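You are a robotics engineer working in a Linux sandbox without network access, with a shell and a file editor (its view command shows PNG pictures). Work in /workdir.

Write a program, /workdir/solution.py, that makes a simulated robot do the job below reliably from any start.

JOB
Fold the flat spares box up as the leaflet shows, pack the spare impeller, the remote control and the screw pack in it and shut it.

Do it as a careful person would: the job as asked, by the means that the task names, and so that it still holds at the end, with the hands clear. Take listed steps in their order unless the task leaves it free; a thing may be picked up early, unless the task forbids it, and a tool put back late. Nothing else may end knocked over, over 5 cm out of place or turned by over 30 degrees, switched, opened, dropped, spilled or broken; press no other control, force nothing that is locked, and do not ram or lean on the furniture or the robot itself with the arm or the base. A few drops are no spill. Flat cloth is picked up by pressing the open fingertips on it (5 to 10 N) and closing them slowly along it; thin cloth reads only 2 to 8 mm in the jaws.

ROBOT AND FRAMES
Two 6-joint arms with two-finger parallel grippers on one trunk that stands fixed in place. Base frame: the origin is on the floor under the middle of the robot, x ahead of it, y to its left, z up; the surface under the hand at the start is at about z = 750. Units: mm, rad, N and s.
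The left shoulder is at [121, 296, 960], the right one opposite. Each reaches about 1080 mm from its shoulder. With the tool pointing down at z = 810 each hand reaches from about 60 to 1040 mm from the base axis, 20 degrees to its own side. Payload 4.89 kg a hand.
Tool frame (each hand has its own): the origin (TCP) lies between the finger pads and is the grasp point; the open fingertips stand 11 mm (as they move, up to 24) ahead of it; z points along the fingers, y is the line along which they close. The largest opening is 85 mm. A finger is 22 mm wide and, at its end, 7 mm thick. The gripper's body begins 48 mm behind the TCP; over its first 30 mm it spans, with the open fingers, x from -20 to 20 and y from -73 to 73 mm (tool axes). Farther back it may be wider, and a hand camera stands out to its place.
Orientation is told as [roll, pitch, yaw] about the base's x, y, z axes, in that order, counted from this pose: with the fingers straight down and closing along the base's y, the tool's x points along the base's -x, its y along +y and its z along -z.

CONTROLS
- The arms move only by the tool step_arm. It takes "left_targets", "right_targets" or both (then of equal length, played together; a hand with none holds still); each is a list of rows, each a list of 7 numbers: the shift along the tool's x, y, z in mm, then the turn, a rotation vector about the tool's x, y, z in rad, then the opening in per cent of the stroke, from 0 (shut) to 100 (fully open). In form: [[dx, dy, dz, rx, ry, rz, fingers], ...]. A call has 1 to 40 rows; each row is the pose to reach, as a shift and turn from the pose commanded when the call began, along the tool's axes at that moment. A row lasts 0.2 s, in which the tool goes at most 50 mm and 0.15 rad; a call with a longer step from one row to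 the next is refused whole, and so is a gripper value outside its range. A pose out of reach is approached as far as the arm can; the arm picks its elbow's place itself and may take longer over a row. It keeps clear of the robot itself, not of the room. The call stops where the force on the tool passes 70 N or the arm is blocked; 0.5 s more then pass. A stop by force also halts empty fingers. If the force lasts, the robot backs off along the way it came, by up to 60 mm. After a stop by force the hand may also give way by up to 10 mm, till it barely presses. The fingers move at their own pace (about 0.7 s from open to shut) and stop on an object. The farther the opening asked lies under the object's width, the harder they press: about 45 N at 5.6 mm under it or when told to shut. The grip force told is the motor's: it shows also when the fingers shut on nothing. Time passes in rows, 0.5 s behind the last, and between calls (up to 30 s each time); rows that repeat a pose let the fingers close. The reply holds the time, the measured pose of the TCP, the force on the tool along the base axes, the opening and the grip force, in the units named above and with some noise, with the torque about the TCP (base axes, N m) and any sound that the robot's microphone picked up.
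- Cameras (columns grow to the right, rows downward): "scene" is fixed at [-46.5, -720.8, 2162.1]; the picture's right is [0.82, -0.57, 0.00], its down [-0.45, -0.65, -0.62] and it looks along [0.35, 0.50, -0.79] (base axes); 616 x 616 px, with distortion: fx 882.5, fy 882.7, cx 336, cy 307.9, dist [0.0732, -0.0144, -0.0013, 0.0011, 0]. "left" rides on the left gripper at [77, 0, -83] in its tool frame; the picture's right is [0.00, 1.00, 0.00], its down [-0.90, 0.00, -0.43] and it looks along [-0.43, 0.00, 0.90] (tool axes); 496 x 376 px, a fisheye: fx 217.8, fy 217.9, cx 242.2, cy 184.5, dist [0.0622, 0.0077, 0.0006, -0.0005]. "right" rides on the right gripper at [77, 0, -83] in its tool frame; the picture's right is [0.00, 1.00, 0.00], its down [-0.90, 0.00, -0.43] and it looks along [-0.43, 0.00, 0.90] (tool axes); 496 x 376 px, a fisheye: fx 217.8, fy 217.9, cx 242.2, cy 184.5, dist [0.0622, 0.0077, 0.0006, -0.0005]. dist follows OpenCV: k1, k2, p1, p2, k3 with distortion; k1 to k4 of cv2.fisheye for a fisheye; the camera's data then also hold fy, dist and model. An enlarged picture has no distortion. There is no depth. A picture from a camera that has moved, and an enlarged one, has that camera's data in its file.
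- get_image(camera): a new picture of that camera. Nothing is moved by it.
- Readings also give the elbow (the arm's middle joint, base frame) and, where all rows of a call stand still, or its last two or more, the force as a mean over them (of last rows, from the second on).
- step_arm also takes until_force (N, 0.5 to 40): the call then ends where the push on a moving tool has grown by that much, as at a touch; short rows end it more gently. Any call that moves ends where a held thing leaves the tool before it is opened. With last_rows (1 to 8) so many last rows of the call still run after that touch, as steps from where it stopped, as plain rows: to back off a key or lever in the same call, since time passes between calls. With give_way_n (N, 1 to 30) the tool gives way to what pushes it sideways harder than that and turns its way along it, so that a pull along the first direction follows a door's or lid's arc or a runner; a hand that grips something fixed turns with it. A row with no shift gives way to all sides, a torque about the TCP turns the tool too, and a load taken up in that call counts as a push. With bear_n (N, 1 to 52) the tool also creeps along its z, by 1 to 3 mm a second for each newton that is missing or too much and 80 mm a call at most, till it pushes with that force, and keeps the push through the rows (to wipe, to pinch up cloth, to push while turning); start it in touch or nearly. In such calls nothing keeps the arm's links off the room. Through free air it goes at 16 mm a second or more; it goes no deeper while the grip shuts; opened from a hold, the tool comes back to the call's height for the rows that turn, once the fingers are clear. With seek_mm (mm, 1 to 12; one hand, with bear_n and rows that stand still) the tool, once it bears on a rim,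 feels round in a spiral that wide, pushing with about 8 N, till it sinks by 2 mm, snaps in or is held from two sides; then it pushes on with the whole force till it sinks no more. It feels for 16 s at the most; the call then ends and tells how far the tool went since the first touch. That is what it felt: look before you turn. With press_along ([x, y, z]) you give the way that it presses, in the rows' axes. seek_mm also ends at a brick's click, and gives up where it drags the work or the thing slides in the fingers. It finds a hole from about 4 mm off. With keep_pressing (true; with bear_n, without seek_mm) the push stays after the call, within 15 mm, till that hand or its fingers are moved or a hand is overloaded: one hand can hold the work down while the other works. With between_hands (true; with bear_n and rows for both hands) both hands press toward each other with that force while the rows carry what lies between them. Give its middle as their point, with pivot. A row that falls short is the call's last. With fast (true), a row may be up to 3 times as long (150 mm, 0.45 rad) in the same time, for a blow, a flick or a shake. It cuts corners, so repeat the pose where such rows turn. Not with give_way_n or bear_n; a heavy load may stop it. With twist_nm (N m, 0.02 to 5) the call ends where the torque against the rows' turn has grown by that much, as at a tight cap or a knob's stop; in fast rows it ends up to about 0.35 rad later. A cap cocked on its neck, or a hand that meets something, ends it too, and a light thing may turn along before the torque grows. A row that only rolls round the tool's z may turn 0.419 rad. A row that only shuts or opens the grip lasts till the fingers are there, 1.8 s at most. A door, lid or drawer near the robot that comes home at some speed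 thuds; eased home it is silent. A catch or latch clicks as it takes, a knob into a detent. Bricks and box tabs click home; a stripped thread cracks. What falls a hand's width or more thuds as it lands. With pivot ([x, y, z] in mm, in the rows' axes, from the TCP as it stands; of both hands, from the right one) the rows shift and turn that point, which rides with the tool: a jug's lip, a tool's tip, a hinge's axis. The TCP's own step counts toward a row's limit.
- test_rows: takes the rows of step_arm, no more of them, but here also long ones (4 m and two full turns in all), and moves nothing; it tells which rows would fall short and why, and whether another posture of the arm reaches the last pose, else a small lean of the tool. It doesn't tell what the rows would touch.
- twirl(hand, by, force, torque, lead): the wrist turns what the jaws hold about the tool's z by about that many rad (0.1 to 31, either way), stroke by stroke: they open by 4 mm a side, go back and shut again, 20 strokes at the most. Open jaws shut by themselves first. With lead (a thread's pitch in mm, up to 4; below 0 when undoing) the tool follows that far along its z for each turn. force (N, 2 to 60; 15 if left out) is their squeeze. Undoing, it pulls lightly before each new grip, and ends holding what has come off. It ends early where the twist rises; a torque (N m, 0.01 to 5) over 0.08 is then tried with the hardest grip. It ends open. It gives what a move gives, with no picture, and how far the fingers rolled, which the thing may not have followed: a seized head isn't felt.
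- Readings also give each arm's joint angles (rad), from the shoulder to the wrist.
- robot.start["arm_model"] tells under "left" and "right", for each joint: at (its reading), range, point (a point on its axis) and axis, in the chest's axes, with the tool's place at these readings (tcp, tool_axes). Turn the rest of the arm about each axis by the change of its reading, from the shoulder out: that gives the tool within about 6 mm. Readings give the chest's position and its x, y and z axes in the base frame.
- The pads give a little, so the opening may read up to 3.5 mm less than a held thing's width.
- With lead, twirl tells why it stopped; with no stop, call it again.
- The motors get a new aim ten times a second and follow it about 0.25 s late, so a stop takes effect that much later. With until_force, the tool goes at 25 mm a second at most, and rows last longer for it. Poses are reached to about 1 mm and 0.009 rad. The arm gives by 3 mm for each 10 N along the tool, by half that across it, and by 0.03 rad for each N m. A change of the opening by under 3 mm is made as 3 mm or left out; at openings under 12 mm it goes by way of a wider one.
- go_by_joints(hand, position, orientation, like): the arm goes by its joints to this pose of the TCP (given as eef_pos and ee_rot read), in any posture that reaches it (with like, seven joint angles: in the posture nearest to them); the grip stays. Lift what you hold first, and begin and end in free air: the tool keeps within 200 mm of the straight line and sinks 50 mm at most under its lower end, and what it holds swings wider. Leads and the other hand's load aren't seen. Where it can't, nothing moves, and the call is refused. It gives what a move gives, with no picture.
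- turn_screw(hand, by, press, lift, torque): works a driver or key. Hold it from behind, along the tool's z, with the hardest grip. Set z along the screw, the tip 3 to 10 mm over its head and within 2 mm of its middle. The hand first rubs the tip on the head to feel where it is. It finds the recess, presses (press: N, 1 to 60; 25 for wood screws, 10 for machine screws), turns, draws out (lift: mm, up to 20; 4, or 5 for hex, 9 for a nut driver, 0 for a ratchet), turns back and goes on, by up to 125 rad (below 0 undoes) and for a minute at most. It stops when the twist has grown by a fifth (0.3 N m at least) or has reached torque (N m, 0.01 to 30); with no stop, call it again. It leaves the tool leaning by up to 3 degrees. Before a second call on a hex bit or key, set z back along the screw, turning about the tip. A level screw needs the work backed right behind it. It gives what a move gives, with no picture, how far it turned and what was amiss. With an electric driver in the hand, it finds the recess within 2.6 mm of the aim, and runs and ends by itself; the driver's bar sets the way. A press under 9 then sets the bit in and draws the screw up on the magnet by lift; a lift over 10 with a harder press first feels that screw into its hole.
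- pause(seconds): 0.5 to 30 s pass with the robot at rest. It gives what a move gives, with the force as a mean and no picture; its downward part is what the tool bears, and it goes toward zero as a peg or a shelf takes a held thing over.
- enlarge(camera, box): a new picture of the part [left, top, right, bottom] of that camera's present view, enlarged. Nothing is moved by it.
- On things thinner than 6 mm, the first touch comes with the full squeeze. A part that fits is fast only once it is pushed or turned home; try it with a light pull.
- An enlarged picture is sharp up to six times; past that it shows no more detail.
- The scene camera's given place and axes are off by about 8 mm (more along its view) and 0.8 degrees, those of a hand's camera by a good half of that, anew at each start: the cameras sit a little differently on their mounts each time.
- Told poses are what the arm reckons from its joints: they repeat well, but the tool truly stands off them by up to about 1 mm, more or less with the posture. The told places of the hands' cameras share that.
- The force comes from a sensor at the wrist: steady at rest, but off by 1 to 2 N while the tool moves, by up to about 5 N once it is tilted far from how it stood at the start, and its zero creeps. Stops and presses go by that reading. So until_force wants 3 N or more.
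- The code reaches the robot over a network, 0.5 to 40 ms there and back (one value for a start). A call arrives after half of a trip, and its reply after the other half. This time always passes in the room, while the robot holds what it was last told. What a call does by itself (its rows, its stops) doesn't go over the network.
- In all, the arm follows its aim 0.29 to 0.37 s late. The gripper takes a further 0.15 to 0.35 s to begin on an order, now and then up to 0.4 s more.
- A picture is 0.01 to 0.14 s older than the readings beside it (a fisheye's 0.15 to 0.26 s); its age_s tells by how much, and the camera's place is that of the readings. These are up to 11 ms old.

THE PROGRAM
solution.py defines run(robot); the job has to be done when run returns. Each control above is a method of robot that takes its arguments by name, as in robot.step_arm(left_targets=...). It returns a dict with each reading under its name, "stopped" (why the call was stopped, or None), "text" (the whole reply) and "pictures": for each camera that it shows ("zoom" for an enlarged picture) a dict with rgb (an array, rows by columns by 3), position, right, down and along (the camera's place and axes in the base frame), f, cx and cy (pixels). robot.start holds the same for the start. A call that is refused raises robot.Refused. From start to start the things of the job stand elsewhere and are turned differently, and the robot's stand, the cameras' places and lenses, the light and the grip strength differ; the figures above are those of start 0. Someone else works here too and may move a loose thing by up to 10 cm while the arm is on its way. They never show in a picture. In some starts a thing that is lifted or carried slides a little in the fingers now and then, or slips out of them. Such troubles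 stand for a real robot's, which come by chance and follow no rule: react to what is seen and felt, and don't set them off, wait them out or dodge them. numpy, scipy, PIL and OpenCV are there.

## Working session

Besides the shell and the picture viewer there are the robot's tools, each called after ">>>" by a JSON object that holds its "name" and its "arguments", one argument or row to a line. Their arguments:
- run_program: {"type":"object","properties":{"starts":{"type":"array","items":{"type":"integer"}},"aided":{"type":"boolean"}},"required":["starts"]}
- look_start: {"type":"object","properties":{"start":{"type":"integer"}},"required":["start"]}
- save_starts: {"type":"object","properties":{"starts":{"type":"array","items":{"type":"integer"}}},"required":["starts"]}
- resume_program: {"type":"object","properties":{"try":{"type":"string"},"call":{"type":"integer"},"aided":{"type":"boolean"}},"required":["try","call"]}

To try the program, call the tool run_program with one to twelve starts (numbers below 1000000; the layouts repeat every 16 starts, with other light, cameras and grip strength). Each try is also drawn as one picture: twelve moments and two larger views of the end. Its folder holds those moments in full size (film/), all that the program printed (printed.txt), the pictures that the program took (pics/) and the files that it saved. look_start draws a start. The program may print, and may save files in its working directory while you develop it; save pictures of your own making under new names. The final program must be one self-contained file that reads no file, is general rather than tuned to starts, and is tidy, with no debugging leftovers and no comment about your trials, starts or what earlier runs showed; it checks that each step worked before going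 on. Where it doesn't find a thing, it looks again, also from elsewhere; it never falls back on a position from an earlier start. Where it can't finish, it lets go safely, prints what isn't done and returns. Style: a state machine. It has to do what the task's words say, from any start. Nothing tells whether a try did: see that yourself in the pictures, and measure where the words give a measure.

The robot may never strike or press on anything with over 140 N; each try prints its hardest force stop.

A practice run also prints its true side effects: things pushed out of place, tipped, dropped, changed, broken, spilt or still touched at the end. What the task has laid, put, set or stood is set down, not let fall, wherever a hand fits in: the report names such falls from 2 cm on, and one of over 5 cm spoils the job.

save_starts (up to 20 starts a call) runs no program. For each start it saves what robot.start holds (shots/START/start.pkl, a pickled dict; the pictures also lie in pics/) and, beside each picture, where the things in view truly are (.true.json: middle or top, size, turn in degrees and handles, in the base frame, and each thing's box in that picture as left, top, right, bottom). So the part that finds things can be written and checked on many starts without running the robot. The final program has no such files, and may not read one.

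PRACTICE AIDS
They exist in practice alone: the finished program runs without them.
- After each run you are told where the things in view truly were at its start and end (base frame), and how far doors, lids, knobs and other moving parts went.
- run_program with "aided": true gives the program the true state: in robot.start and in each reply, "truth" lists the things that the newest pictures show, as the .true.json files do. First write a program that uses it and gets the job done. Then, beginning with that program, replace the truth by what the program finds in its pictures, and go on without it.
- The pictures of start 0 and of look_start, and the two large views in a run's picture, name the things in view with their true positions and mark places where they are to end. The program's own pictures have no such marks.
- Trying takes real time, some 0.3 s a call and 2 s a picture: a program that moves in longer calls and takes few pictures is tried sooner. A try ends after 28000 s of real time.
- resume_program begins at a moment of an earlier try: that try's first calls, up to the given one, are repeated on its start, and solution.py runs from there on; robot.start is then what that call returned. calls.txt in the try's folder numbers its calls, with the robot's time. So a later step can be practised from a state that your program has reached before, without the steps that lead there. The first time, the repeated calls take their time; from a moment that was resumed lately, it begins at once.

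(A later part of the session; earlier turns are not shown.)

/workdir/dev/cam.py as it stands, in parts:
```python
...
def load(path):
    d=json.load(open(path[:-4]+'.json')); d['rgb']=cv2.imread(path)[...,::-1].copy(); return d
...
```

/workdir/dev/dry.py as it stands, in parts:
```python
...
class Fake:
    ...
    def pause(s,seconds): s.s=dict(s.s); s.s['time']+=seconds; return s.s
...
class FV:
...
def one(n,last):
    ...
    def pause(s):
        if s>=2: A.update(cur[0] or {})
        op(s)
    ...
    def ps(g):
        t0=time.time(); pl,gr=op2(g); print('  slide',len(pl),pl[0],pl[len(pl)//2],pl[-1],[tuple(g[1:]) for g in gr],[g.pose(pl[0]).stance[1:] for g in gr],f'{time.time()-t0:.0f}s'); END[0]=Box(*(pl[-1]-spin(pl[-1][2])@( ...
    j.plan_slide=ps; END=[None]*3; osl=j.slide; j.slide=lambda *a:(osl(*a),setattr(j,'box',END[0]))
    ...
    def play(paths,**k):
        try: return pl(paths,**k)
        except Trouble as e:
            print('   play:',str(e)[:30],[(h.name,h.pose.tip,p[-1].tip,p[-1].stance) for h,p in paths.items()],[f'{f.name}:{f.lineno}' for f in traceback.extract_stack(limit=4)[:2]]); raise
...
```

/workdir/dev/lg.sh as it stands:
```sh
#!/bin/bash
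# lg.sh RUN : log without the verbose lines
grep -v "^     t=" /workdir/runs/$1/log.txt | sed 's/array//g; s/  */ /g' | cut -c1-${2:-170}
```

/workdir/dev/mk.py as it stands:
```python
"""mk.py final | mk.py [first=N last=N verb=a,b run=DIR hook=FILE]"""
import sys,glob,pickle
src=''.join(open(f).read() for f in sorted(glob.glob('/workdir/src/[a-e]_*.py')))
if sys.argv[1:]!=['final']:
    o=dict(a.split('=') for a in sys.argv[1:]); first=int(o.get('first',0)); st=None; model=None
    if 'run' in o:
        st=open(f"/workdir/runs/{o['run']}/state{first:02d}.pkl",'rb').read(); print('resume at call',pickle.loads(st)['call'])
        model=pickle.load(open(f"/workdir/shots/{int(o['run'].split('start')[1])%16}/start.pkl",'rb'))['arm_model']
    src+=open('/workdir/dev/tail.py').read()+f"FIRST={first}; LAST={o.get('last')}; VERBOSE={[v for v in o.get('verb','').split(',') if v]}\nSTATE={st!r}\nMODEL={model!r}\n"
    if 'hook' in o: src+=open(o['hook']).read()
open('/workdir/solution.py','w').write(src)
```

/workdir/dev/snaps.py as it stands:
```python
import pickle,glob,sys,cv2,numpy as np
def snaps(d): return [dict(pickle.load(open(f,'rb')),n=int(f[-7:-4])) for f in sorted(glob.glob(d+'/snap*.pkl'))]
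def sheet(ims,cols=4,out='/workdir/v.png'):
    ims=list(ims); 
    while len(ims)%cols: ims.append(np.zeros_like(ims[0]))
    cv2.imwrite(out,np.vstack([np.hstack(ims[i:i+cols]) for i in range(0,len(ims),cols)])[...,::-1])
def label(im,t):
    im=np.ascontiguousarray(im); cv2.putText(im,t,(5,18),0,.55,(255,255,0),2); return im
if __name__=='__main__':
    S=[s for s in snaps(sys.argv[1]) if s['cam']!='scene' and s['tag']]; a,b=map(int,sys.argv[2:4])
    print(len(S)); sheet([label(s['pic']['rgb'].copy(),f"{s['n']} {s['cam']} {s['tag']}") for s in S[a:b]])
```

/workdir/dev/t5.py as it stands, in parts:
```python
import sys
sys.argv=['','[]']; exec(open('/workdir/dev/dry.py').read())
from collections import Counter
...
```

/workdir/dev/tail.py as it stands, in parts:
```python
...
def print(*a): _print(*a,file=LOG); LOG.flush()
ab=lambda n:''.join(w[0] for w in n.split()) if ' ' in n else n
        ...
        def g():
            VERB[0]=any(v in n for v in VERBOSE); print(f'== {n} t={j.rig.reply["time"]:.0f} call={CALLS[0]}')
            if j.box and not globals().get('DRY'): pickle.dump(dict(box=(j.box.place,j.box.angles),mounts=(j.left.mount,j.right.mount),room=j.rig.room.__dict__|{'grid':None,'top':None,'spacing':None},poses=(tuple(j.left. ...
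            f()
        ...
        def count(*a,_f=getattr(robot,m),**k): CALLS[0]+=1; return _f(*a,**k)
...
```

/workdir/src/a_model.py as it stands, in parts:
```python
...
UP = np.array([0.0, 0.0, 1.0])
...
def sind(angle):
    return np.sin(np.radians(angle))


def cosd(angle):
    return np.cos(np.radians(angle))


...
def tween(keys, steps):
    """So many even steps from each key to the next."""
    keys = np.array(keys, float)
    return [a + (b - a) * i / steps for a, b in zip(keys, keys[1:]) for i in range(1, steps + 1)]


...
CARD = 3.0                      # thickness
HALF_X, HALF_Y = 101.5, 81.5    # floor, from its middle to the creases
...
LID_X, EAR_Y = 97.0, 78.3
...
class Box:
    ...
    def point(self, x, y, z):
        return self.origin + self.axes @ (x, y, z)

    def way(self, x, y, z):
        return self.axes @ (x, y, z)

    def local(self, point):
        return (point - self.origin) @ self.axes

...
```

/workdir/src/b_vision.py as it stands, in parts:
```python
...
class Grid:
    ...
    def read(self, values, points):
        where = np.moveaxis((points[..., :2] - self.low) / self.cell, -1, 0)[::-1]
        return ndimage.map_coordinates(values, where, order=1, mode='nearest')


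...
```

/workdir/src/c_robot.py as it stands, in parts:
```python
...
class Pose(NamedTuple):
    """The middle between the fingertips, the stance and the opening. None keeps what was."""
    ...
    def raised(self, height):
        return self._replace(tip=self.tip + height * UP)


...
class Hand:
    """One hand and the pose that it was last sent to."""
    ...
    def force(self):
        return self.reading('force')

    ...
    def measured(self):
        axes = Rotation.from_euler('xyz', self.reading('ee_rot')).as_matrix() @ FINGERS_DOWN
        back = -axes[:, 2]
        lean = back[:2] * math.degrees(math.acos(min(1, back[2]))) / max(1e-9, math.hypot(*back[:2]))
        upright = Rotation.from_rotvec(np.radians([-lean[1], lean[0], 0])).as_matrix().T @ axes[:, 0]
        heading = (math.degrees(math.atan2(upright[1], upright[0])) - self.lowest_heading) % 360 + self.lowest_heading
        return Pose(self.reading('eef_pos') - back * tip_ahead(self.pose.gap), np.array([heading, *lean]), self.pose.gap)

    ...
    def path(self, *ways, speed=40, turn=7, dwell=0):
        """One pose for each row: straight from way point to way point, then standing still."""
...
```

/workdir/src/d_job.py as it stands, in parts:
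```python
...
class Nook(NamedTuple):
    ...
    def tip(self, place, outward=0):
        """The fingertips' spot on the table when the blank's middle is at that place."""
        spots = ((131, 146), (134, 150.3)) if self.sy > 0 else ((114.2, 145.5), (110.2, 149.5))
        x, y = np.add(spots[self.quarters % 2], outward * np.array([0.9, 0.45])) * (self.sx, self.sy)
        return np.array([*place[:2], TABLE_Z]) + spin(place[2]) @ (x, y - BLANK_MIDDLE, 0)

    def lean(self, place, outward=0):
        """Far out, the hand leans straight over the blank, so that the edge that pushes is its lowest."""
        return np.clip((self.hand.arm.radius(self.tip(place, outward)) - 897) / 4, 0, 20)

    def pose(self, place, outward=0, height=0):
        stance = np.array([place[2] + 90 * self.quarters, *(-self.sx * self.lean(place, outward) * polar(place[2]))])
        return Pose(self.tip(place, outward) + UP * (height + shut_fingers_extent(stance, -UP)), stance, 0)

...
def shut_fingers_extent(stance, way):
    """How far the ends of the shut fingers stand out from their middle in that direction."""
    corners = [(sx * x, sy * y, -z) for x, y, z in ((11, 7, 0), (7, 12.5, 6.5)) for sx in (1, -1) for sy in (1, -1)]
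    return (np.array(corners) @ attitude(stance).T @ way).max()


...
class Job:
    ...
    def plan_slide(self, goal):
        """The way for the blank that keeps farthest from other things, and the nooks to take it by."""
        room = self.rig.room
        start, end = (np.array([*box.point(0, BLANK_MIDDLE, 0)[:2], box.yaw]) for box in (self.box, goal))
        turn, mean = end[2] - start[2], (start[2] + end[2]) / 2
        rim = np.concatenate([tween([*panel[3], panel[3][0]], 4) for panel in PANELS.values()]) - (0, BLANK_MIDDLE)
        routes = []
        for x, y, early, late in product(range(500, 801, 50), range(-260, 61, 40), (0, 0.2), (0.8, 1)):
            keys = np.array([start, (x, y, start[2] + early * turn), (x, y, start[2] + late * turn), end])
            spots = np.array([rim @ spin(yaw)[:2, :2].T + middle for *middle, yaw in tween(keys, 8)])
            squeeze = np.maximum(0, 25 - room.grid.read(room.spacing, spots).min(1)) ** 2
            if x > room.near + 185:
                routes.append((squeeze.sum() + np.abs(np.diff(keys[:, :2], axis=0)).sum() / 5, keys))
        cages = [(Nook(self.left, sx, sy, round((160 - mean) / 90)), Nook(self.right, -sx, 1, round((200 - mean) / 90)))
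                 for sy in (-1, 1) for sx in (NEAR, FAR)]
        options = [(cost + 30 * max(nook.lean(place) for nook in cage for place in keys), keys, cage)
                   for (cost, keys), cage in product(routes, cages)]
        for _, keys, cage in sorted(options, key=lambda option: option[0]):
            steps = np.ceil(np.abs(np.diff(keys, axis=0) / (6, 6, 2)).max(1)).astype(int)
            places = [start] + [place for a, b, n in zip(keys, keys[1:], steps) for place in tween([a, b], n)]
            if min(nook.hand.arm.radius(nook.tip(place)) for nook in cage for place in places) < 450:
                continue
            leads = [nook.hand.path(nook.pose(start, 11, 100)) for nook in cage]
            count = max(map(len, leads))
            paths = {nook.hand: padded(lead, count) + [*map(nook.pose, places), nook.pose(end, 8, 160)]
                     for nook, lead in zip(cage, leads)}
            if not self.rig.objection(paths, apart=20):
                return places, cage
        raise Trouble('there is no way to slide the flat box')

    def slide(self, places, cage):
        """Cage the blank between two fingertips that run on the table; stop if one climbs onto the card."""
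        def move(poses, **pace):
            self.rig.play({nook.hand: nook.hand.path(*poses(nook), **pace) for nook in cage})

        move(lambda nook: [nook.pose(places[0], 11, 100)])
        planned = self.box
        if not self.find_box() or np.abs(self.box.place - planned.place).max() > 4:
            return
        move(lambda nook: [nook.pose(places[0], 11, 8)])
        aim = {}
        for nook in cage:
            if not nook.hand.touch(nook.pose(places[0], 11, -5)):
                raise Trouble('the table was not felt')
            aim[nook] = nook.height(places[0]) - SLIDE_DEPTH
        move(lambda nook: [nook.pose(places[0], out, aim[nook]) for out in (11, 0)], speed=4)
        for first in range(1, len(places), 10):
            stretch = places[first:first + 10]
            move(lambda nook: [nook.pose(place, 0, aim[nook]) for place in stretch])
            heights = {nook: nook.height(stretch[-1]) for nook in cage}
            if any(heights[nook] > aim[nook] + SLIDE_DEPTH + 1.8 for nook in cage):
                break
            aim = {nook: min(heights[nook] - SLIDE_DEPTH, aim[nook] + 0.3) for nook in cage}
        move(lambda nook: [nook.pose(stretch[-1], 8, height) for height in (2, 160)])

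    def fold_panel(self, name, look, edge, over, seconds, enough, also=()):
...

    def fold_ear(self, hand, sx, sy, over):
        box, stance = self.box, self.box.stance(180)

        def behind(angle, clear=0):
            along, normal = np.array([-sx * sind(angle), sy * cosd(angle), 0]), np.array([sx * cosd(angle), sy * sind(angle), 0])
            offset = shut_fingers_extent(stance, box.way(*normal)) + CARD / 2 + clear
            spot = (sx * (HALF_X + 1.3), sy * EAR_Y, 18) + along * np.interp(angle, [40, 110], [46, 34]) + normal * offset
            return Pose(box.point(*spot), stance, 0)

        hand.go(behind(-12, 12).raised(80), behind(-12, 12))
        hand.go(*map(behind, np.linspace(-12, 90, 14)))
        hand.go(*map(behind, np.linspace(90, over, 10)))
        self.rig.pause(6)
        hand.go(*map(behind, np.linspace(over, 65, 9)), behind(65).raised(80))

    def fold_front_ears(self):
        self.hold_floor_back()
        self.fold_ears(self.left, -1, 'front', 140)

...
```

```bash
cd /workdir; for r in 17 25 22; do echo "#### $r"; dev/lg.sh 048_start$r 150 | grep -v "^ spare\|^ remote\|^ screw" | head -70; done
```

```text
#### 17
== finding the flat box t=0 call=0
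 survey #12 t=29 [529.6 -33.9 23.1] err[-0.4 0.1 0.1] ag0.99
== lining the flat box up t=29 call=29
 find_bo #14 t=32 [529.6 -34. 23.1] err[-0.4 0. 0.1] ag0.99
 find_bo #16 t=39 [529.5 -34.1 23.1] err[-0.5 -0.1 0.1] ag0.98
 low agreement 0.0 #18
 find_bo #18 t=86 [ 622. -122.4 180.1] err[ 1. -0.4 0.1] ag1.00
== the side walls t=86 call=61
 inspect #19 t=102 [ 621.6 -122.2 180.1] err[ 0.6 -0.2 0.1] ag1.00
 inspect #20 t=137 [ 621.8 -122.7 179.9] err[-0.2 0.3 -0.1] ag0.98 ls=87/86 lfe=-12/-12 lbe=-12/-12
 inspect #21 t=149 [ 622. -122.6 179.9] err[-0. 0.4 -0.1] ag1.00
 inspect #22 t=183 [ 624.2 -123.1 180.3] err[ 0.2 -0.1 0.3] ag0.99 rs=87/87 rfe=-14/-14 rbe=-14/-14
== the front ears t=187 call=110
 inspect #23 t=199 [ 624.9 -124.1 180.4] err[ 0.9 -1.1 0.4] ag0.96
the front ears: the box has moved under the hand that holds it
 find_bo #26 t=248 [ 622.1 -137.5 186.2] err[ 0.1 -0.5 0.2] ag0.95 ls=82/82 lfe=83/81 rs=95/94 rfe=84/94
== the front ears t=248 call=139
 inspect #27 t=259 [ 622.4 -136.9 186.2] err[0.4 0.1 0.2] ag0.93
== the front wall t=259 call=146
 inspect #28 t=262 [ 622.2 -137.3 186.3] err[ 0.2 -0.3 0.3] ag0.93
 inspect #29 t=293 [ 623. -137.4 186.3] err[ 1. -0.4 0.3] ag0.93 fw=47/47 wt=3/1 iw=13/14
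== locking the inner wall t=293 call=162
 inspect #30 t=340 [ 622.8 -133.8 186.7] err[ 0.8 -0.8 -0.3] ag0.98 fw=50/50 wt=39/54 iw=53/37 ls=86/86 rs=85/84
locking the inner wall: the tabs have not locked
 find_bo #32 t=351 [ 622.3 -133.9 186.6] err[ 0.3 -0.9 -0.4] ag0.95 wt=46/54 iw=48/37
== locking the inner wall t=351 call=194
 inspect #33 t=410 [ 623.5 -131.5 187. ] err[-0.5 1.5 -0. ] ag0.89 fw=14/17 wt=81/52 iw=98/36 rs=81/81 rfe=84/55
locking the inner wall: the tabs have not locked
 find_bo #35 t=420 [ 623.4 -134. 187.1] err[-0.6 -1. 0.1] ag0.86
== locking the inner wall t=420 call=233
 inspect #36 t=480 [ 624.8 -131.6 187.3] err[0.8 1.4 0.3] ag0.91
locking the inner wall: the tabs have not locked
 find_bo #38 t=491 [ 624.2 -134. 187.3] err[ 0.2 -1. 0.3] ag0.85
== locking the inner wall t=491 call=272
 inspect #39 t=551 [ 625.6 -131.5 187.7] err[-0.4 2.5 -0.3] ag0.91
locking the inner wall: the tabs have not locked
 find_bo #41 t=561 [ 625.7 -134.2 187.7] err[-0.3 -0.2 -0.3] ag0.85
== locking the inner wall t=561 call=311
 inspect #42 t=621 [ 626.7 -130.9 188. ] err[-0.3 3.1 0. ] ag0.91
locking the inner wall: the tabs have not locked
Not done: locking the inner wall, the back ears, the lid flap, the lid wings, the back wall, packing one spare, packing a second spare, packing the th
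#### 25
== finding the flat box t=0 call=0
 survey #12 t=27 [765.3 -32.1 15.4] err[-1.7 -0.1 0.4] ag0.98
== lining the flat box up t=27 call=29
 find_bo #14 t=31 [765.2 -32.2 15.4] err[-1.8 -0.2 0.4] ag0.99
 find_bo #16 t=36 [766.1 -31.5 15.5] err[-0.9 0.5 0.5] ag0.98
 low agreement 0.0 #18
 find_bo #18 t=78 [ 636.2 -114.9 176.8] err[-0.8 -0.9 -0.2] ag1.00
 find_bo #20 t=84 [ 636. -114.1 176.9] err[-1. -0.1 -0.1] ag0.96
 find_bo #22 t=97 [ 629.2 -121. 179.3] err[-0.8 -1. 0.3] ag0.99
== the side walls t=97 call=74
 inspect #23 t=112 [ 629. -121.3 179.2] err[-1. -1.3 0.2] ag1.00
 inspect #24 t=147 [ 628.7 -121.8 179. ] err[-1.3 -0.8 0. ] ag0.98 ls=86/86 lfe=-12/-12 lbe=-12/-12
 inspect #25 t=159 [ 628.7 -121.9 179.1] err[-1.3 -0.9 0.1] ag0.99
 inspect #26 t=194 [ 631.8 -122. 179.4] err[-1.2 -1. 0.4] ag0.96 rs=87/86 rfe=-12/-13 rbe=-13/-13
== the front ears t=198 call=123
 inspect #27 t=209 [ 632.1 -122.1 179.5] err[-0.9 -1.1 -0.5] ag0.97
the front ears: the box has moved under the hand that holds it
 find_bo #30 t=258 [ 638.5 -133.1 173.4] err[-1.5 -1.1 0.4] ag0.96 lfe=84/55 rs=76/76 rfe=84/92
== the front ears t=258 call=152
 inspect #31 t=269 [ 638.9 -132.9 173.5] err[-1.1 -0.9 0.5] ag0.93
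== the front wall t=269 call=159
 inspect #32 t=271 [ 638.7 -132.9 173.5] err[-1.3 -0.9 0.5] ag0.94
 inspect #33 t=301 [ 639.5 -133.7 173.5] err[-1.5 -0.7 -0.5] ag0.92 fw=44/44 wt=4/4 iw=14/14 ls=72/70 lfe=84/68
== locking the inner wall t=301 call=175
 inspect #34 t=354 [ 639.9 -133.4 173.7] err[-1.1 -1.4 -0.3] ag0.90 fw=32/32 ls=79/78 rs=87/87
locking the inner wall: the tabs have not locked
 find_bo #36 t=363 [ 639.5 -133.6 173.7] err[-1.5 -1.6 -0.3] ag0.94
== locking the inner wall t=363 call=210
 inspect #37 t=420 [ 640.5 -133.8 173.8] err[-0.5 -1.8 -0.2] ag0.90 fw=16/16 ls=82/82 lfe=84/55
locking the inner wall: the tabs have not locked
 find_bo #39 t=430 [ 639.9 -133.6 173.9] err[-1.1 -1.6 -0.1] ag0.95
== locking the inner wall t=430 call=249
 inspect #40 t=487 [ 641. -133.8 174. ] err[-1. -1.8 0. ] ag0.90
locking the inner wall: the tabs have not locked
 find_bo #42 t=497 [ 640.3 -133.4 174.1] err[-1.7 -1.4 0.1] ag0.95
== locking the inner wall t=497 call=288
 inspect #43 t=554 [ 641.9 -133.9 174.3] err[-1.1 -1.9 0.3] ag0.91
locking the inner wall: the tabs have not locked
 find_bo #45 t=564 [ 641.4 -133.9 174.3] err[-1.6 -1.9 0.3] ag0.95 fw=13/13
== locking the inner wall t=564 call=327
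 inspect #46 t=621 [ 642.5 -133.7 174.6] err[-1.5 -1.7 -0.4] ag0.92
locking the inner wall: the tabs have not locked
Not done: locking the inner wall, the back ears, the lid flap, the lid wings, the back wall, packing one spare, packing a second spare, packing the th
#### 22
== finding the flat box t=0 call=0
 survey #12 t=28 [670.9 -51.1 55.6] err[-0.1 -0.1 -0.4] ag0.98
== lining the flat box up t=28 call=29
 find_bo #14 t=31 [670.5 -50.7 55.6] err[-0.5 0.3 -0.4] ag0.97
 find_bo #16 t=38 [670.9 -50.8 55.6] err[-0.1 0.2 -0.4] ag0.98
 play: stopped in row 10 (right hand): the force on the tool passed [('left', ([535.1, -42. , 748.6]), ([84.4, 0. , 0. ])), ('right', ([ 505.1, -305.4
 ! stopped in row 10 (right hand): the force on the tool passed its limit at 70 N (the readings are from after the stop); the commanded pose is now th
lining the flat box up: stopped in row 10 (right hand): the force on the tool passed its limit at 70 N (the readings are from after the stop); the com
 low agreement 0.01 #18
 find_bo #18 t=66 [ 666.6 -187.3 82.4] err[-0.4 -0.3 0.4] ag0.96
== lining the flat box up t=66 call=56
 find_bo #20 t=68 [ 666.6 -187.4 82.4] err[-0.4 -0.4 0.4] ag0.97
 find_bo #22 t=75 [ 666.5 -186.8 82.5] err[-0.5 0.2 0.5] ag0.93
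 low agreement 0.0 #24
 find_bo #24 t=99 [ 626.7 -118.4 178.5] err[-1.3 -1.4 0.5] ag0.95
== the side walls t=99 call=80
 inspect #25 t=114 [ 628. -118.8 178.4] err[ 0. -1.8 0.4] ag0.90
 inspect #26 t=149 [ 628.1 -118.8 178.2] err[ 0.1 -0.8 0.2] ag0.92 ls=86/86 lfe=-12/-11 lbe=-11/-11
 inspect #27 t=162 [ 628.1 -119. 178.2] err[ 0.1 -1. 0.2] ag0.95
 inspect #28 t=197 [ 630.6 -119.6 178.7] err[ 0.6 -0.6 -0.3] ag0.97 rs=87/87 rfe=-13/-13 rbe=-13/-13
== the front ears t=202 call=129
 inspect #29 t=214 [ 629.8 -118.7 178.8] err[-1.2 0.3 -0.2] ag0.97
 inspect #30 t=253 [ 630.4 -119.1 179.1] err[-0.6 -0.1 0.1] ag0.96 ls=82/81 lfe=84/81 rs=83/82 rfe=84/81
== the front wall t=253 call=149
 inspect #31 t=255 [ 630.5 -119.5 179.1] err[-0.5 -0.5 0.1] ag0.96
 inspect #32 t=285 [ 631.4 -119.9 179. ] err[-0.6 0.1 -0. ] ag0.95 fw=46/46 wt=4/4 iw=14/14
== locking the inner wall t=285 call=165
 ! heard: click, click
 inspect #33 t=336 [ 631. -118.1 179.2] err[-1. -0.1 0.2] ag0.95 fw=91/90 wt=81/80 iw=98/99 ls=89/89 lfe=85/90 rs=90/89 rfe=85/90
== the back ears t=340 call=193
 inspect #34 t=351 [ 632.2 -118.6 179.1] err[ 0.2 -0.6 0.1] ag0.94 lfe=90/90 rfe=90/90
 inspect #35 t=390 [ 632.4 -118.6 179.1] err[ 0.4 -0.6 0.1] ag0.89 lbe=84/85 rbe=84/86
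== the lid flap t=392 call=214
 inspect #36 t=403 [ 632.3 -119.1 179. ] err[ 0.3 -1.1 0. ] ag0.90
 inspect #37 t=434 [ 632.5 -119. 179.1] err[-0.5 -1. 0.1] ag0.93 lf=63/62
== the lid wings t=434 call=236
 inspect #38 t=450 [ 633.2 -120. 179. ] err[ 0.2 -2. 0. ] ag0.88
 inspect #39 t=484 [ 633.1 -120. 179. ] err[ 0.1 -2. -0. ] ag0.93 llw=93/92
 inspect #40 t=496 [ 633. -119.8 179.1] err[-0. -1.8 0.1] ag0.94
 inspect #41 t=530 [ 634.3 -120.2 179.2] err[ 0.3 -1.2 0.2] ag0.94 rlw=93/93
== the back wall t=532 call=283
 inspect #42 t=545 [ 633.9 -119.4 179.3] err[-0.1 -0.4 0.3] ag0.96
 inspect #43 t=568 [ 635. -118.9 179.3] err[-0. 0.1 0.3] ag0.90 bw=33/33
== packing one spare t=568 call=301
 inspect #44 t=575 [ 634. -118.5 179.4] err[-1. 0.5 0.4] ag0.98 bw=30/31
 play: stopped in row 1 (left hand): the held thing left the tool; [('left', ([858.5, 286.7, 756. ]), ([179.5, 0. , 0. ]))] fetch
 ! stopped in row 1 (left hand): the held thing left the tool; the commanded pose is now the measured one
 inspect #47 t=610 [ 634.1 -118.4 179.4] err[-0.9 0.6 0.4] ag0.98
== packing a second spare t=610 call=328
 inspect #48 t=613 [ 634.2 -118.7 179.4] err[-0.8 0.3 0.4] ag0.99
 inspect #51 t=644 [ 633.9 -118.8 179.4] err[-1.1 0.2 0.4] ag1.00
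== packing the third spare t=644 call=351
 inspect #52 t=647 [ 634. -118.5 179.4] err[-1. 0.5 0.4] ag1.00
 inspect #57 t=689 [ 634. -118.8 179.4] err[-1. 0.2 0.4] ag0.99
== shutting the lid t=689 call=383
 inspect #58 t=700 [ 635. -119. 179.3] err[ 0. -0. 0.3] ag0.95
 inspect #59 t=754 [ 635.5 -119.3 179.3] err[ 0.5 -0.3 0.3] ag0.97 bw=89/31 lid=91/92 lf=88/88
The box is folded, packed and shut.
```

```bash
cd /workdir && ls runs/048_start17 runs/048_start17/film | head -80 | tr '\n' ' '; echo; sed -n 118,140p runs/048_start17/calls.txt | cut -c1-220; python3 - <<'E'
import sys; sys.path.insert(0,'dev')
from snaps import *
ims=[]
for r,ns in (('17',(23,24)),('25',(27,28)),('22',(29,30))):
    for n in ns:
        s=pickle.load(open(f'runs/048_start{r}/snap{n:03d}.pkl','rb')); ims.append(label(s['pic']['rgb'].copy(),f'{r} {n}'))
sheet(ims[::2]+ims[1::2],3)
E
```

```text
runs/048_start17: calls.txt film film.png log.txt pics printed.txt snap001.pkl snap002.pkl snap003.pkl snap004.pkl snap005.pkl snap006.pkl snap007.pkl snap008.pkl snap009.pkl snap010.pkl snap011.pkl snap012.pkl snap013.pkl snap014.pkl snap015.pkl snap016.pkl snap017.pkl snap018.pkl snap019.pkl snap020.pkl snap021.pkl snap022.pkl snap023.pkl snap024.pkl snap025.pkl snap026.pkl snap027.pkl snap028.pkl snap029.pkl snap030.pkl snap031.pkl snap032.pkl snap033.pkl snap034.pkl snap035.pkl snap036.pkl snap037.pkl snap038.pkl snap039.pkl snap040.pkl snap041.pkl snap042.pkl solution.py state01.pkl state02.pkl state03.pkl state04.pkl state05.pkl  runs/048_start17/film: 00_0s.png 01_22s.png 02_59s.png 03_80s.png 04_106s.png 05_140s.png 06_201s.png 07_254s.png 08_316s.png 09_393s.png 10_542s.png 11_629s.png 
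118 201.2 s step_arm
119 204.7 s step_arm
120 207.3 s step_arm
121 213.9 s pause
122 217.6 s step_arm
123 219.9 s step_arm
124 223.5 s step_arm
125 226.1 s step_arm
126 232.7 s pause
127 235.5 s step_arm
128 237.0 s step_arm
129 238.0 s pause
130 238.0 s get_image
131 239.0 s step_arm
132 240.5 s step_arm
133 243.4 s step_arm
134 245.3 s step_arm
135 246.1 s step_arm
136 247.2 s pause
137 247.2 s get_image
138 248.2 s pause
139 248.3 s get_image
140 250.3 s step_arm
```

View /workdir/v.png

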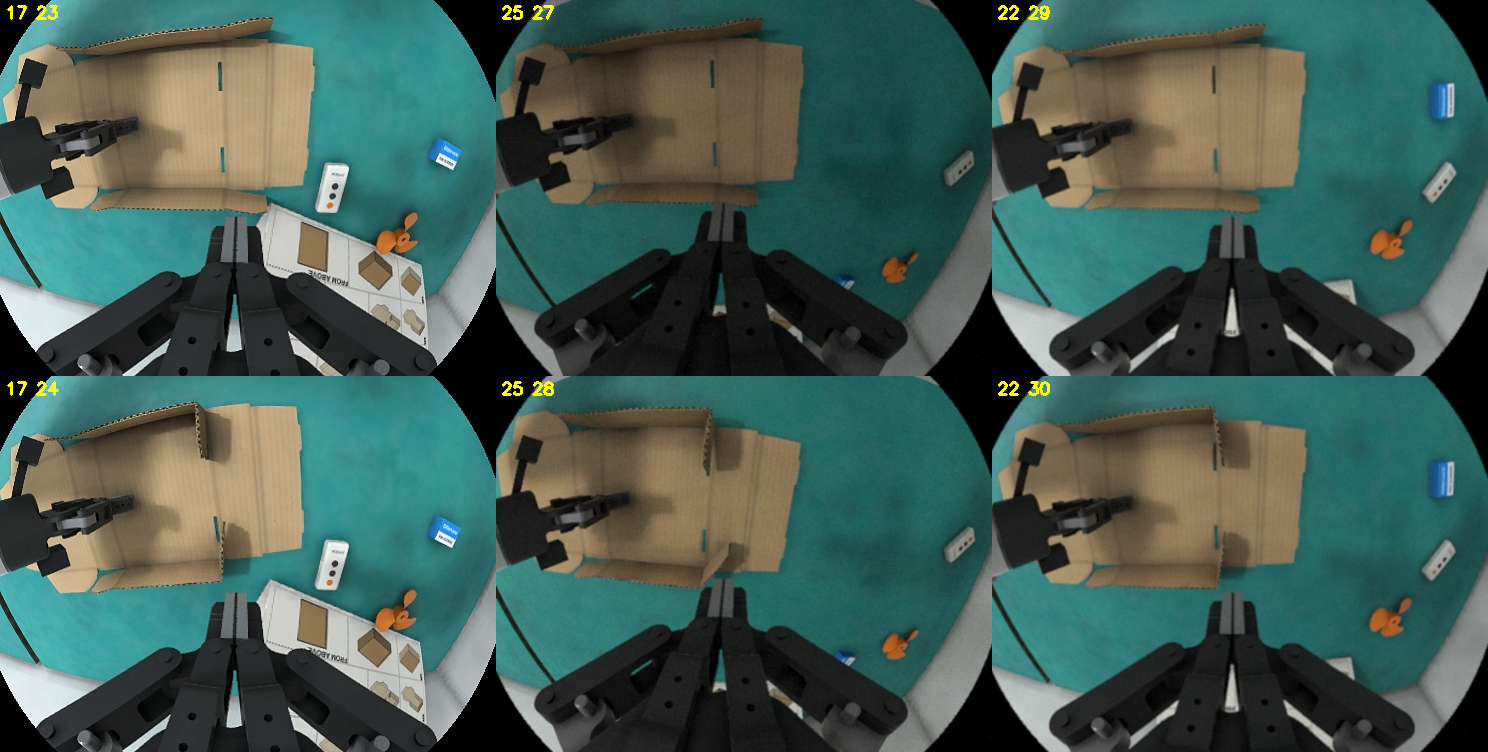

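```bash
cd /workdir && for r in 22 17 25; do echo "## $r"; sed -n '/lining the flat/,/== the side/p' runs/048_start$r/log.txt | grep "t=" | grep " l \[" | sed 's/  */ /g; s/g0\/[0-9]*//g' | cut -c1-130 | head -18; done; python3 - <<'E'
import pickle
m=pickle.load(open('shots/6/start.pkl','rb'))['arm_model']; print(m['right']['point'][:2],m['right']['axis'][:2])
E
```

```text
## 22
 t=36 l [141.3 150.7 100. ] F[0.4 0.1 0. ]  r [-144.3 154.7 99.7] F[-0.1 -0.8 -0.3] 
 t=40 l [140.9 151.3 8.3] F[0.1 0.1 0. ]  r [-143.4 155.9 8.1] F[0.2 0.1 0.1] 
 t=42 l [141. 151.4 -0.3] F[ 0.4 -0.1 0.7] 
 t=45 l [131.1 146.6 -0.2] F[2.8 0.3 2.9]  r [-134.5 150.8 0.3] F[-2.8 0. 3.1] 
 t=48 l [ 64.7 136.7 -0.5] F[3.3 1.2 3.1]  r [-197.3 100.2 0.6] F[1.6 2.7 2.9] 
 t=50 l [ -3.3 124.1 -0.3] F[3. 1. 2.8]  r [-257.3 46.5 0.3] F[1.4 2. 2.7] 
 t=53 l [-65.2 114.3 -0.2] F[-0.5 0.7 0. ]  r [-303.5 -1.9 0.3] F[0.5 0.6 1.5] 
 t=54 l [-64.6 114. 29.7] F[ 0.4 0.1 -0.9] 
 t=56 l [-64.5 113.7 160. ] F[ 0.4 0.3 -0.6] 
 t=61 l [202.6 201. 270.6] F[-0.1 -0.1 -0.4] 
 t=64 l [202.5 200.7 270.4] F[-0.2 -0.2 -0.4] 
 t=73 l [142. 150.6 98.8] F[ 0.2 -0.2 0.1]  r [-144. 156.2 101. ] F[-0.5 -0.1 -0.5] 
 t=76 l [140.7 150.3 7.9] F[-0.1 -0.2 0. ]  r [-144.4 154.6 7.7] F[-0.5 -0.3 0.2] 
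 t=78 l [140.6 150.5 -0.3] F[ 0.3 -0.4 0.6] 
 t=81 l [130.8 146. -0.5] F[2.6 1.2 3.2]  r [-134.5 150.7 0.3] F[-2.5 1.5 3.1] 
 t=84 l [100.8 180.5 -0.3] F[ 4. -1.7 4. ]  r [-154.7 105.5 0.4] F[-0.5 2.6 4.5] 
 t=87 l [ 56.1 208.5 -0.5] F[ 5. -0. 3.6]  r [-158.7 51.9 0.3] F[-1.8 2. 3.2] 
 t=89 l [ 5.8 219.6 -0.5] F[3.1 0.3 2.4]  r [-144.9 0.7 0.6] F[-1.5 2.8 4. ] 
## 17
 t=37 l [144.3 154.7 100. ] F[0.3 0.6 0.1]  r [-144. 155.2 99.5] F[-0.4 0.1 0.3] 
 t=40 l [143.7 155.7 7.2] F[-0.1 0.4 0. ]  r [-144.1 154.8 7.6] F[-0.7 -0.4 0.6] 
 t=42 l [143.8 155.4 0.5] F[ 0.5 -0.3 1. ] 
 t=45 l [134.6 150.6 0.5] F[2.2 1.6 2.8]  r [-133.8 150.4 0.4] F[-3. 1.4 3.5] 
 t=48 l [138.4 85.2 0.6] F[-0.7 3.8 5.4]  r [-129.2 84.7 0.3] F[-1.7 3. 3.3] 
 t=51 l [142.9 18.8 0.6] F[-0.2 2.6 5.2]  r [-124.5 18.7 0.3] F[-1.1 3.3 3.9] 
 t=53 l [147.5 -46.7 0.5] F[-0.9 5. 6.7]  r [-120.5 -46.9 0.3] F[-2.8 2.6 3.8] 
 t=56 l [ 151.9 -112.3 0.7] F[-0.6 5.4 6.9]  r [-116. -113.2 0.4] F[-0.1 2.4 2.6] 
 t=59 l [ 153.6 -168.7 0.4] F[ 1.2 -1.3 2.6]  r [-114.1 -176.9 0.4] F[0.1 3.9 4.3] 
 t=61 l [ 117.5 -129.8 0.5] F[ 4.1 -3.6 4.8]  r [-134.3 -228.1 0.2] F[-5.5 4.1 5.8] 
 t=64 l [ 68.9 -104.3 0.5] F[ 4.9 -0.1 2.3]  r [-133.5 -283.9 0.3] F[-4.5 1.3 6.1] 
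 t=67 l [ 15.4 -97.4 0.6] F[5.8 1.1 3.4]  r [-114.3 -334.5 0.2] F[-6.6 1. 6.2] 
 t=69 l [ -38. -109.2 0.5] F[3.3 4. 3.9]  r [ -80.1 -375.9 0.1] F[-5.4 1.9 7.5] 
 t=72 l [ -83.8 -138.7 0.6] F[3. 7.4 6.5]  r [ -32.7 -402.9 0.4] F[-7.1 -0.6 6.9] 
 t=75 l [-118.1 -181.7 0.7] F[0.9 5.6 6.9]  r [ 20.5 -412. 0.3] F[-5.1 1. 7.1] 
 t=77 l [-133.5 -234. 0.5] F[-0.7 5.7 6.6]  r [ 74.3 -403.7 0.3] F[-4.6 -1.8 6.7] 
 t=80 l [-133.2 -266.9 0.4] F[-1.3 -4.2 5. ]  r [ 113.7 -371.3 0.3] F[-1.5 -5.2 5.2] 
 t=83 l [-133.1 -202.4 0.6] F[-1. -5. 5.6]  r [ 114. -306.3 0.5] F[-2.1 -4.9 3.9] 
## 25
 t=34 l [143.7 155.5 99.8] F[-0.3 -0. 0.5]  r [-143.3 155.4 100.5] F[ 0.3 -0.5 -0.3] 
 t=38 l [142.9 154.2 8.1] F[ 0.2 -0.1 0.3]  r [-145.2 154.7 8.3] F[-0. -0.5 0.3] 
 t=40 l [142.8 154.3 -0.1] F[ 0.4 -0.2 0.6] 
 t=43 l [133.4 150.2 -0.1] F[2.1 1.3 2. ]  r [-135.2 149.6 -0.1] F[-2.8 1. 2.3] 
 t=46 l [ 91.8 100.7 -0.2] F[1.7 1.7 2.8]  r [-177. 100.4 -0.1] F[1.6 1.3 2.9] 
 t=48 l [49.3 50.6 -0.2] F[1.7 2.4 3.2]  r [-218.5 50.6 -0.1] F[2.1 2.2 2.5] 
 t=51 l [ 7.9 1. -0.1] F[2.8 2.3 3.4]  r [-260.7 0.6 0.1] F[1.4 1.7 3.3] 
 t=53 l [-30.1 -12. -0.2] F[ 2.2 -2.3 3.1]  r [-295.9 -48.6 0. ] F[0.5 2.9 2.2] 
 t=56 l [-71. 23.9 -0.1] F[3.8 0.1 2.7]  r [-309.1 -101.4 0.2] F[-1.5 2.2 3.4] 
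 t=59 l [-122.1 43.5 -0.3] F[4.1 0.6 2.8]  r [-302.9 -156.2 0.2] F[-2.7 1.7 2.4] 
 t=61 l [-176.2 44.5 0. ] F[4.5 1.5 4.5]  r [-277.9 -205.3 0. ] F[-2. 0.4 3.5] 
 t=64 l [-228.5 26.9 -0.1] F[3.5 3. 4.3]  r [-239.4 -243.1 0. ] F[-3.6 0.1 4.9] 
 t=67 l [-270.6 -6.8 -0.1] F[2.6 5.6 6.4]  r [-188.9 -265. 0. ] F[-0.3 -1.1 1.9] 
 t=69 l [-299.3 -53.7 -0.1] F[-0.6 6.9 6.2]  r [-134.8 -268.5 0. ] F[-1.7 -1. 3.2] 
 t=72 l [-321.9 -107.2 -0.2] F[0.1 4.1 4.1]  r [ -96.4 -254.6 0.1] F[-1.7 -2.7 2.7] 
 t=74 l [-330.9 -155.2 0. ] F[0. 5.3 6.4]  r [ -71.1 -228.3 -0.1] F[-1.7 -3.2 3.1] 
 t=76 l [-338.2 -157.5 160.2] F[ 0.3 -0.2 -0.6]  r [ -65.9 -233.2 160.2] F[ 0.3 -0.6 -0.6] 
 t=82 l [ 123.6 -151.2 101. ] F[-0.3 0.4 -0.1]  r [-141.2 151.3 100.2] F[-0.2 0.2 0.1] 
[[60.0, -420.0, 0.0], [29.9, -285.3, 0.0]] [[0.0, 0.0, 1.0], [-0.218, 0.9759, 0.0]]
```

```bash
cd /workdir; ls runs | tr '\n' ' '
```

```text
002_start3 003_start3 004_start3 005_start8 006_start8 007_start8 008_start8 009_start8 010_start8 011_start3 012_start3 013_start3 014_start3 015_start3 016_start3 017_start3 018_start3 019_start3 020_start3 021_start3 022_start3 023_start3 024_start3 025_start3 026_start3 027_start3 028_start3 029_start3 030_start3 031_start3 032_start3 033_start3 034_start3 035_start3 036_start3 037_start3 038_start3 039_start3 040_start3 041_start2 042_start13 042_start4 043_start1 043_start11 044_start11 045_start3 046_start3 047_start10 048_start17 048_start22 048_start25 
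```

```bash
cd /workdir && cat > dev/ed.py <<'E'
def sub(p,*pairs):
    s=open(p).read()
    for a,b in pairs:
        assert s.count(a)==1,(p,a,s.count(a)); s=s.replace(a,b)
    open(p,'w').write(s)
def between(p,a,b,new):
    s=open(p).read(); i=s.index(a); j=s.index(b,i); open(p,'w').write(s[:i]+new+s[j:])
E
python3 - <<'E'
exec(open('dev/ed.py').read())
between('src/d_job.py',"    def fold_ear(self","    def fold_front_ears",'''    def fold_ear(self, hand, sx, sy, over):
        """On the way the finger draws the ear up and its side outward, which lifts it over the floor's slot."""
        box, stance = self.box, self.box.stance(180 + sx * sy * 20)

        def behind(angle, clear=0):
            along = np.array([-sx * sind(angle), sy * cosd(angle), 0])
            normal = np.array([sx * cosd(angle), sy * sind(angle), 0])
            radius, height = (np.interp(angle, [30, 85, 102, 112], keys) for keys in ([50, 30, 30, 33], [14, 24, 25, 25]))
            offset = shut_fingers_extent(stance, box.way(*normal)) + CARD / 2 + clear
            return Pose(box.point(*(sx * (HALF_X + 1.3), sy * EAR_Y, height) + along * radius + normal * offset), stance, 0)

        hand.go(behind(-12, 12).raised(80), behind(-12, 12))
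        hand.go(*map(behind, np.linspace(-12, 90, 14)))
        hand.go(*map(behind, np.linspace(90, over, 10)))
        self.rig.pause(6)
        hand.go(*map(behind, np.linspace(over, 65, 9)), behind(65).raised(80))

''')
sub('src/d_job.py',
("""        options = [(cost + 30 * max(nook.lean(place) for nook in cage for place in keys), keys, cage)
                   for (cost, keys), cage in product(routes, cages)]
""","""        options = [(cost + max(nook.strain(place) for nook in cage for place in tween(keys, 4)), keys, cage)
                   for (cost, keys), cage in product(routes, cages)]
"""),
("""    def pose(self, place, outward=0, height=0):
""","""    def strain(self, place):
        \"\"\"A leaning fingertip tends to climb the card, and one close to the arm's base to judder.\"\"\"
        return 30 * self.lean(place) + 2 * max(0, 540 - self.hand.arm.radius(self.tip(place)))

    def pose(self, place, outward=0, height=0):
"""),
("""        def move(poses, **pace):
            self.rig.play({nook.hand: nook.hand.path(*poses(nook), **pace) for nook in cage})
""","""        def move(poses, speed=40, **options):
            return self.rig.play({nook.hand: nook.hand.path(*poses(nook), speed=speed) for nook in cage}, **options)

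        def way_out(nook):
            clear = nook.hand.pose.tip + nook.tip(stretch[-1], 8) - nook.tip(stretch[-1])
            return clear + 3 * UP, clear + 160 * UP
"""),
("""            move(lambda nook: [nook.pose(place, 0, aim[nook]) for place in stretch])
            heights = {nook: nook.height(stretch[-1]) for nook in cage}
            if any(""","""            smooth = move(lambda nook: [nook.pose(place, 0, aim[nook]) for place in stretch], until_force=22)
            heights = {nook: nook.height(stretch[-1]) for nook in cage}
            if not smooth or any("""),
("        move(lambda nook: [nook.pose(stretch[-1], 8, height) for height in (2, 160)])\n","        move(way_out)\n"),
('stop if one climbs onto the card."""','stop if one judders or climbs."""'))
E
python3 - <<'E'
s=open('/workdir/dev/dry.py').read()
s=s.replace("[g.pose(pl[0]).stance[1:] for g in gr],","[int(min(g.hand.arm.radius(g.tip(p)) for p in pl)) for g in gr],[int(max(g.lean(p) for p in pl)) for g in gr],")
open('/workdir/dev/dry.py','w').write(s)
E
python3 dev/dry.py "range(16)" 8 2>&1 | grep -v "^start" | paste - - | cut -c1-170
cat > dev/h2.py <<'E'
def hook(j):
    og=Hand.go
    def go(h,*w,**k):
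        if traceback.extract_stack(limit=2)[0].name=='fold_ear' and len(w) in (14,10) and w[-1].tip[2]<800:
            for part in ((w[:7],w[7:11],w[11:]) if len(w)==14 else (w[:2],w[2:4],w[4:])):
                og(h,*part); r=j.rig.robot.get_image(camera=h.name); T={ab(t['name'].replace('flat spares box ','')):t.get('now') for t in r['truth']}
                print('     ',j.box.local(h.measured().tip),'F',h.force@j.box.axes,{k:T.get(k) for k in ('ls','lfe','rs','rfe')})
        else: og(h,*w,**k)
    Hand.go=go
E
python3 dev/mk.py first=3 last=4 run=048_start17 hook=dev/h2.py
```

```text
  slide 62 [537.  33. 125.] [600. -20. 165.] [ 613. -188.  180.] [(1, -1, 0), (-1, 1, 1)] [513, 569] [0, 0] 1s	  ok 336.0
  slide 141 [503.  29.  23.] [ 650. -260.   65.] [ 617. -188.  180.] [(1, 1, 1), (-1, 1, 1)] [595, 454] [0, 0] 1s	  ok 358.0
  slide 38 [730. -84. 196.] [ 618. -132.  196.] [ 620. -188.  180.] [(1, -1, 0), (-1, 1, 0)] [535, 706] [0, 0] 1s	  ok 331.0
  slide 51 [591.  48. 156.] [570. -39. 177.] [ 620. -188.  180.] [(1, 1, 0), (-1, 1, 0)] [544, 671] [0, 0] 1s	  ok 335.0
  slide 34 [565.  -3. 178.] [ 585. -103.  178.] [ 597. -188.  180.] [(1, 1, 0), (-1, 1, 0)] [619, 685] [0, 0] 1s	  ok 331.0
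  slide 39 [567.   2. 186.] [ 587. -109.  186.] [ 620. -188.  180.] [(1, 1, 0), (-1, 1, 0)] [638, 692] [0, 0] 1s	  ok 333.0
  slide 93 [615. -13.  56.] [650. -60. 132.] [ 620. -188.  180.] [(1, 1, 0), (-1, 1, 1)] [607, 533] [0, 0] 1s	  ok 346.0
  slide 35 [575. -94. 167.] [566. -89. 180.] [ 620. -188.  180.] [(1, 1, 0), (-1, 1, 0)] [636, 658] [0, 0] 1s	  ok 332.0
  slide 71 [559.  68.  96.] [600. -60. 138.] [ 620. -188.  180.] [(1, -1, 0), (-1, 1, 1)] [548, 546] [0, 0] 1s	  ok 339.0
  slide 126 [749.  34.  15.] [650.  60. 107.] [ 624. -188.  180.] [(1, 1, 1), (-1, 1, 1)] [533, 603] [0, 0] 1s	  ok 355.0
  slide 53 [807. -82. 190.] [656. -61. 188.] [ 620. -188.  180.] [(1, -1, 0), (-1, 1, 0)] [530, 707] [0, 9] 1s	  ok 335.0
  slide 131 [768.  70.  11.] [650.  60. 100.] [ 628. -188.  180.] [(1, 1, 1), (-1, 1, 1)] [533, 603] [0, 0] 1s	  ok 356.0
  slide 48 [683.  53. 163.] [600. -60. 175.] [ 620. -188.  180.] [(1, 1, 0), (-1, 1, 0)] [623, 696] [0, 0] 1s	  ok 334.0
  slide 32 [ 784. -104.  180.] [ 691. -129.  180.] [ 628. -188.  180.] [(1, -1, 0), (-1, 1, 0)] [588, 715] [0, 0] 1s	  ok 330.0
  slide 110 [596.  -1.  49.] [ 650. -260.   97.] [ 620. -188.  180.] [(1, 1, 1), (-1, 1, 1)] [621, 469] [0, 0] 1s	  ok 350.0
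  slide 66 [705.  10. 209.] [602.   2. 185.] [ 620. -188.  180.] [(-1, -1, 0), (1, 1, 0)] [559, 455] [0, 0] 1s	  ok 338.0
resume at call 139
```

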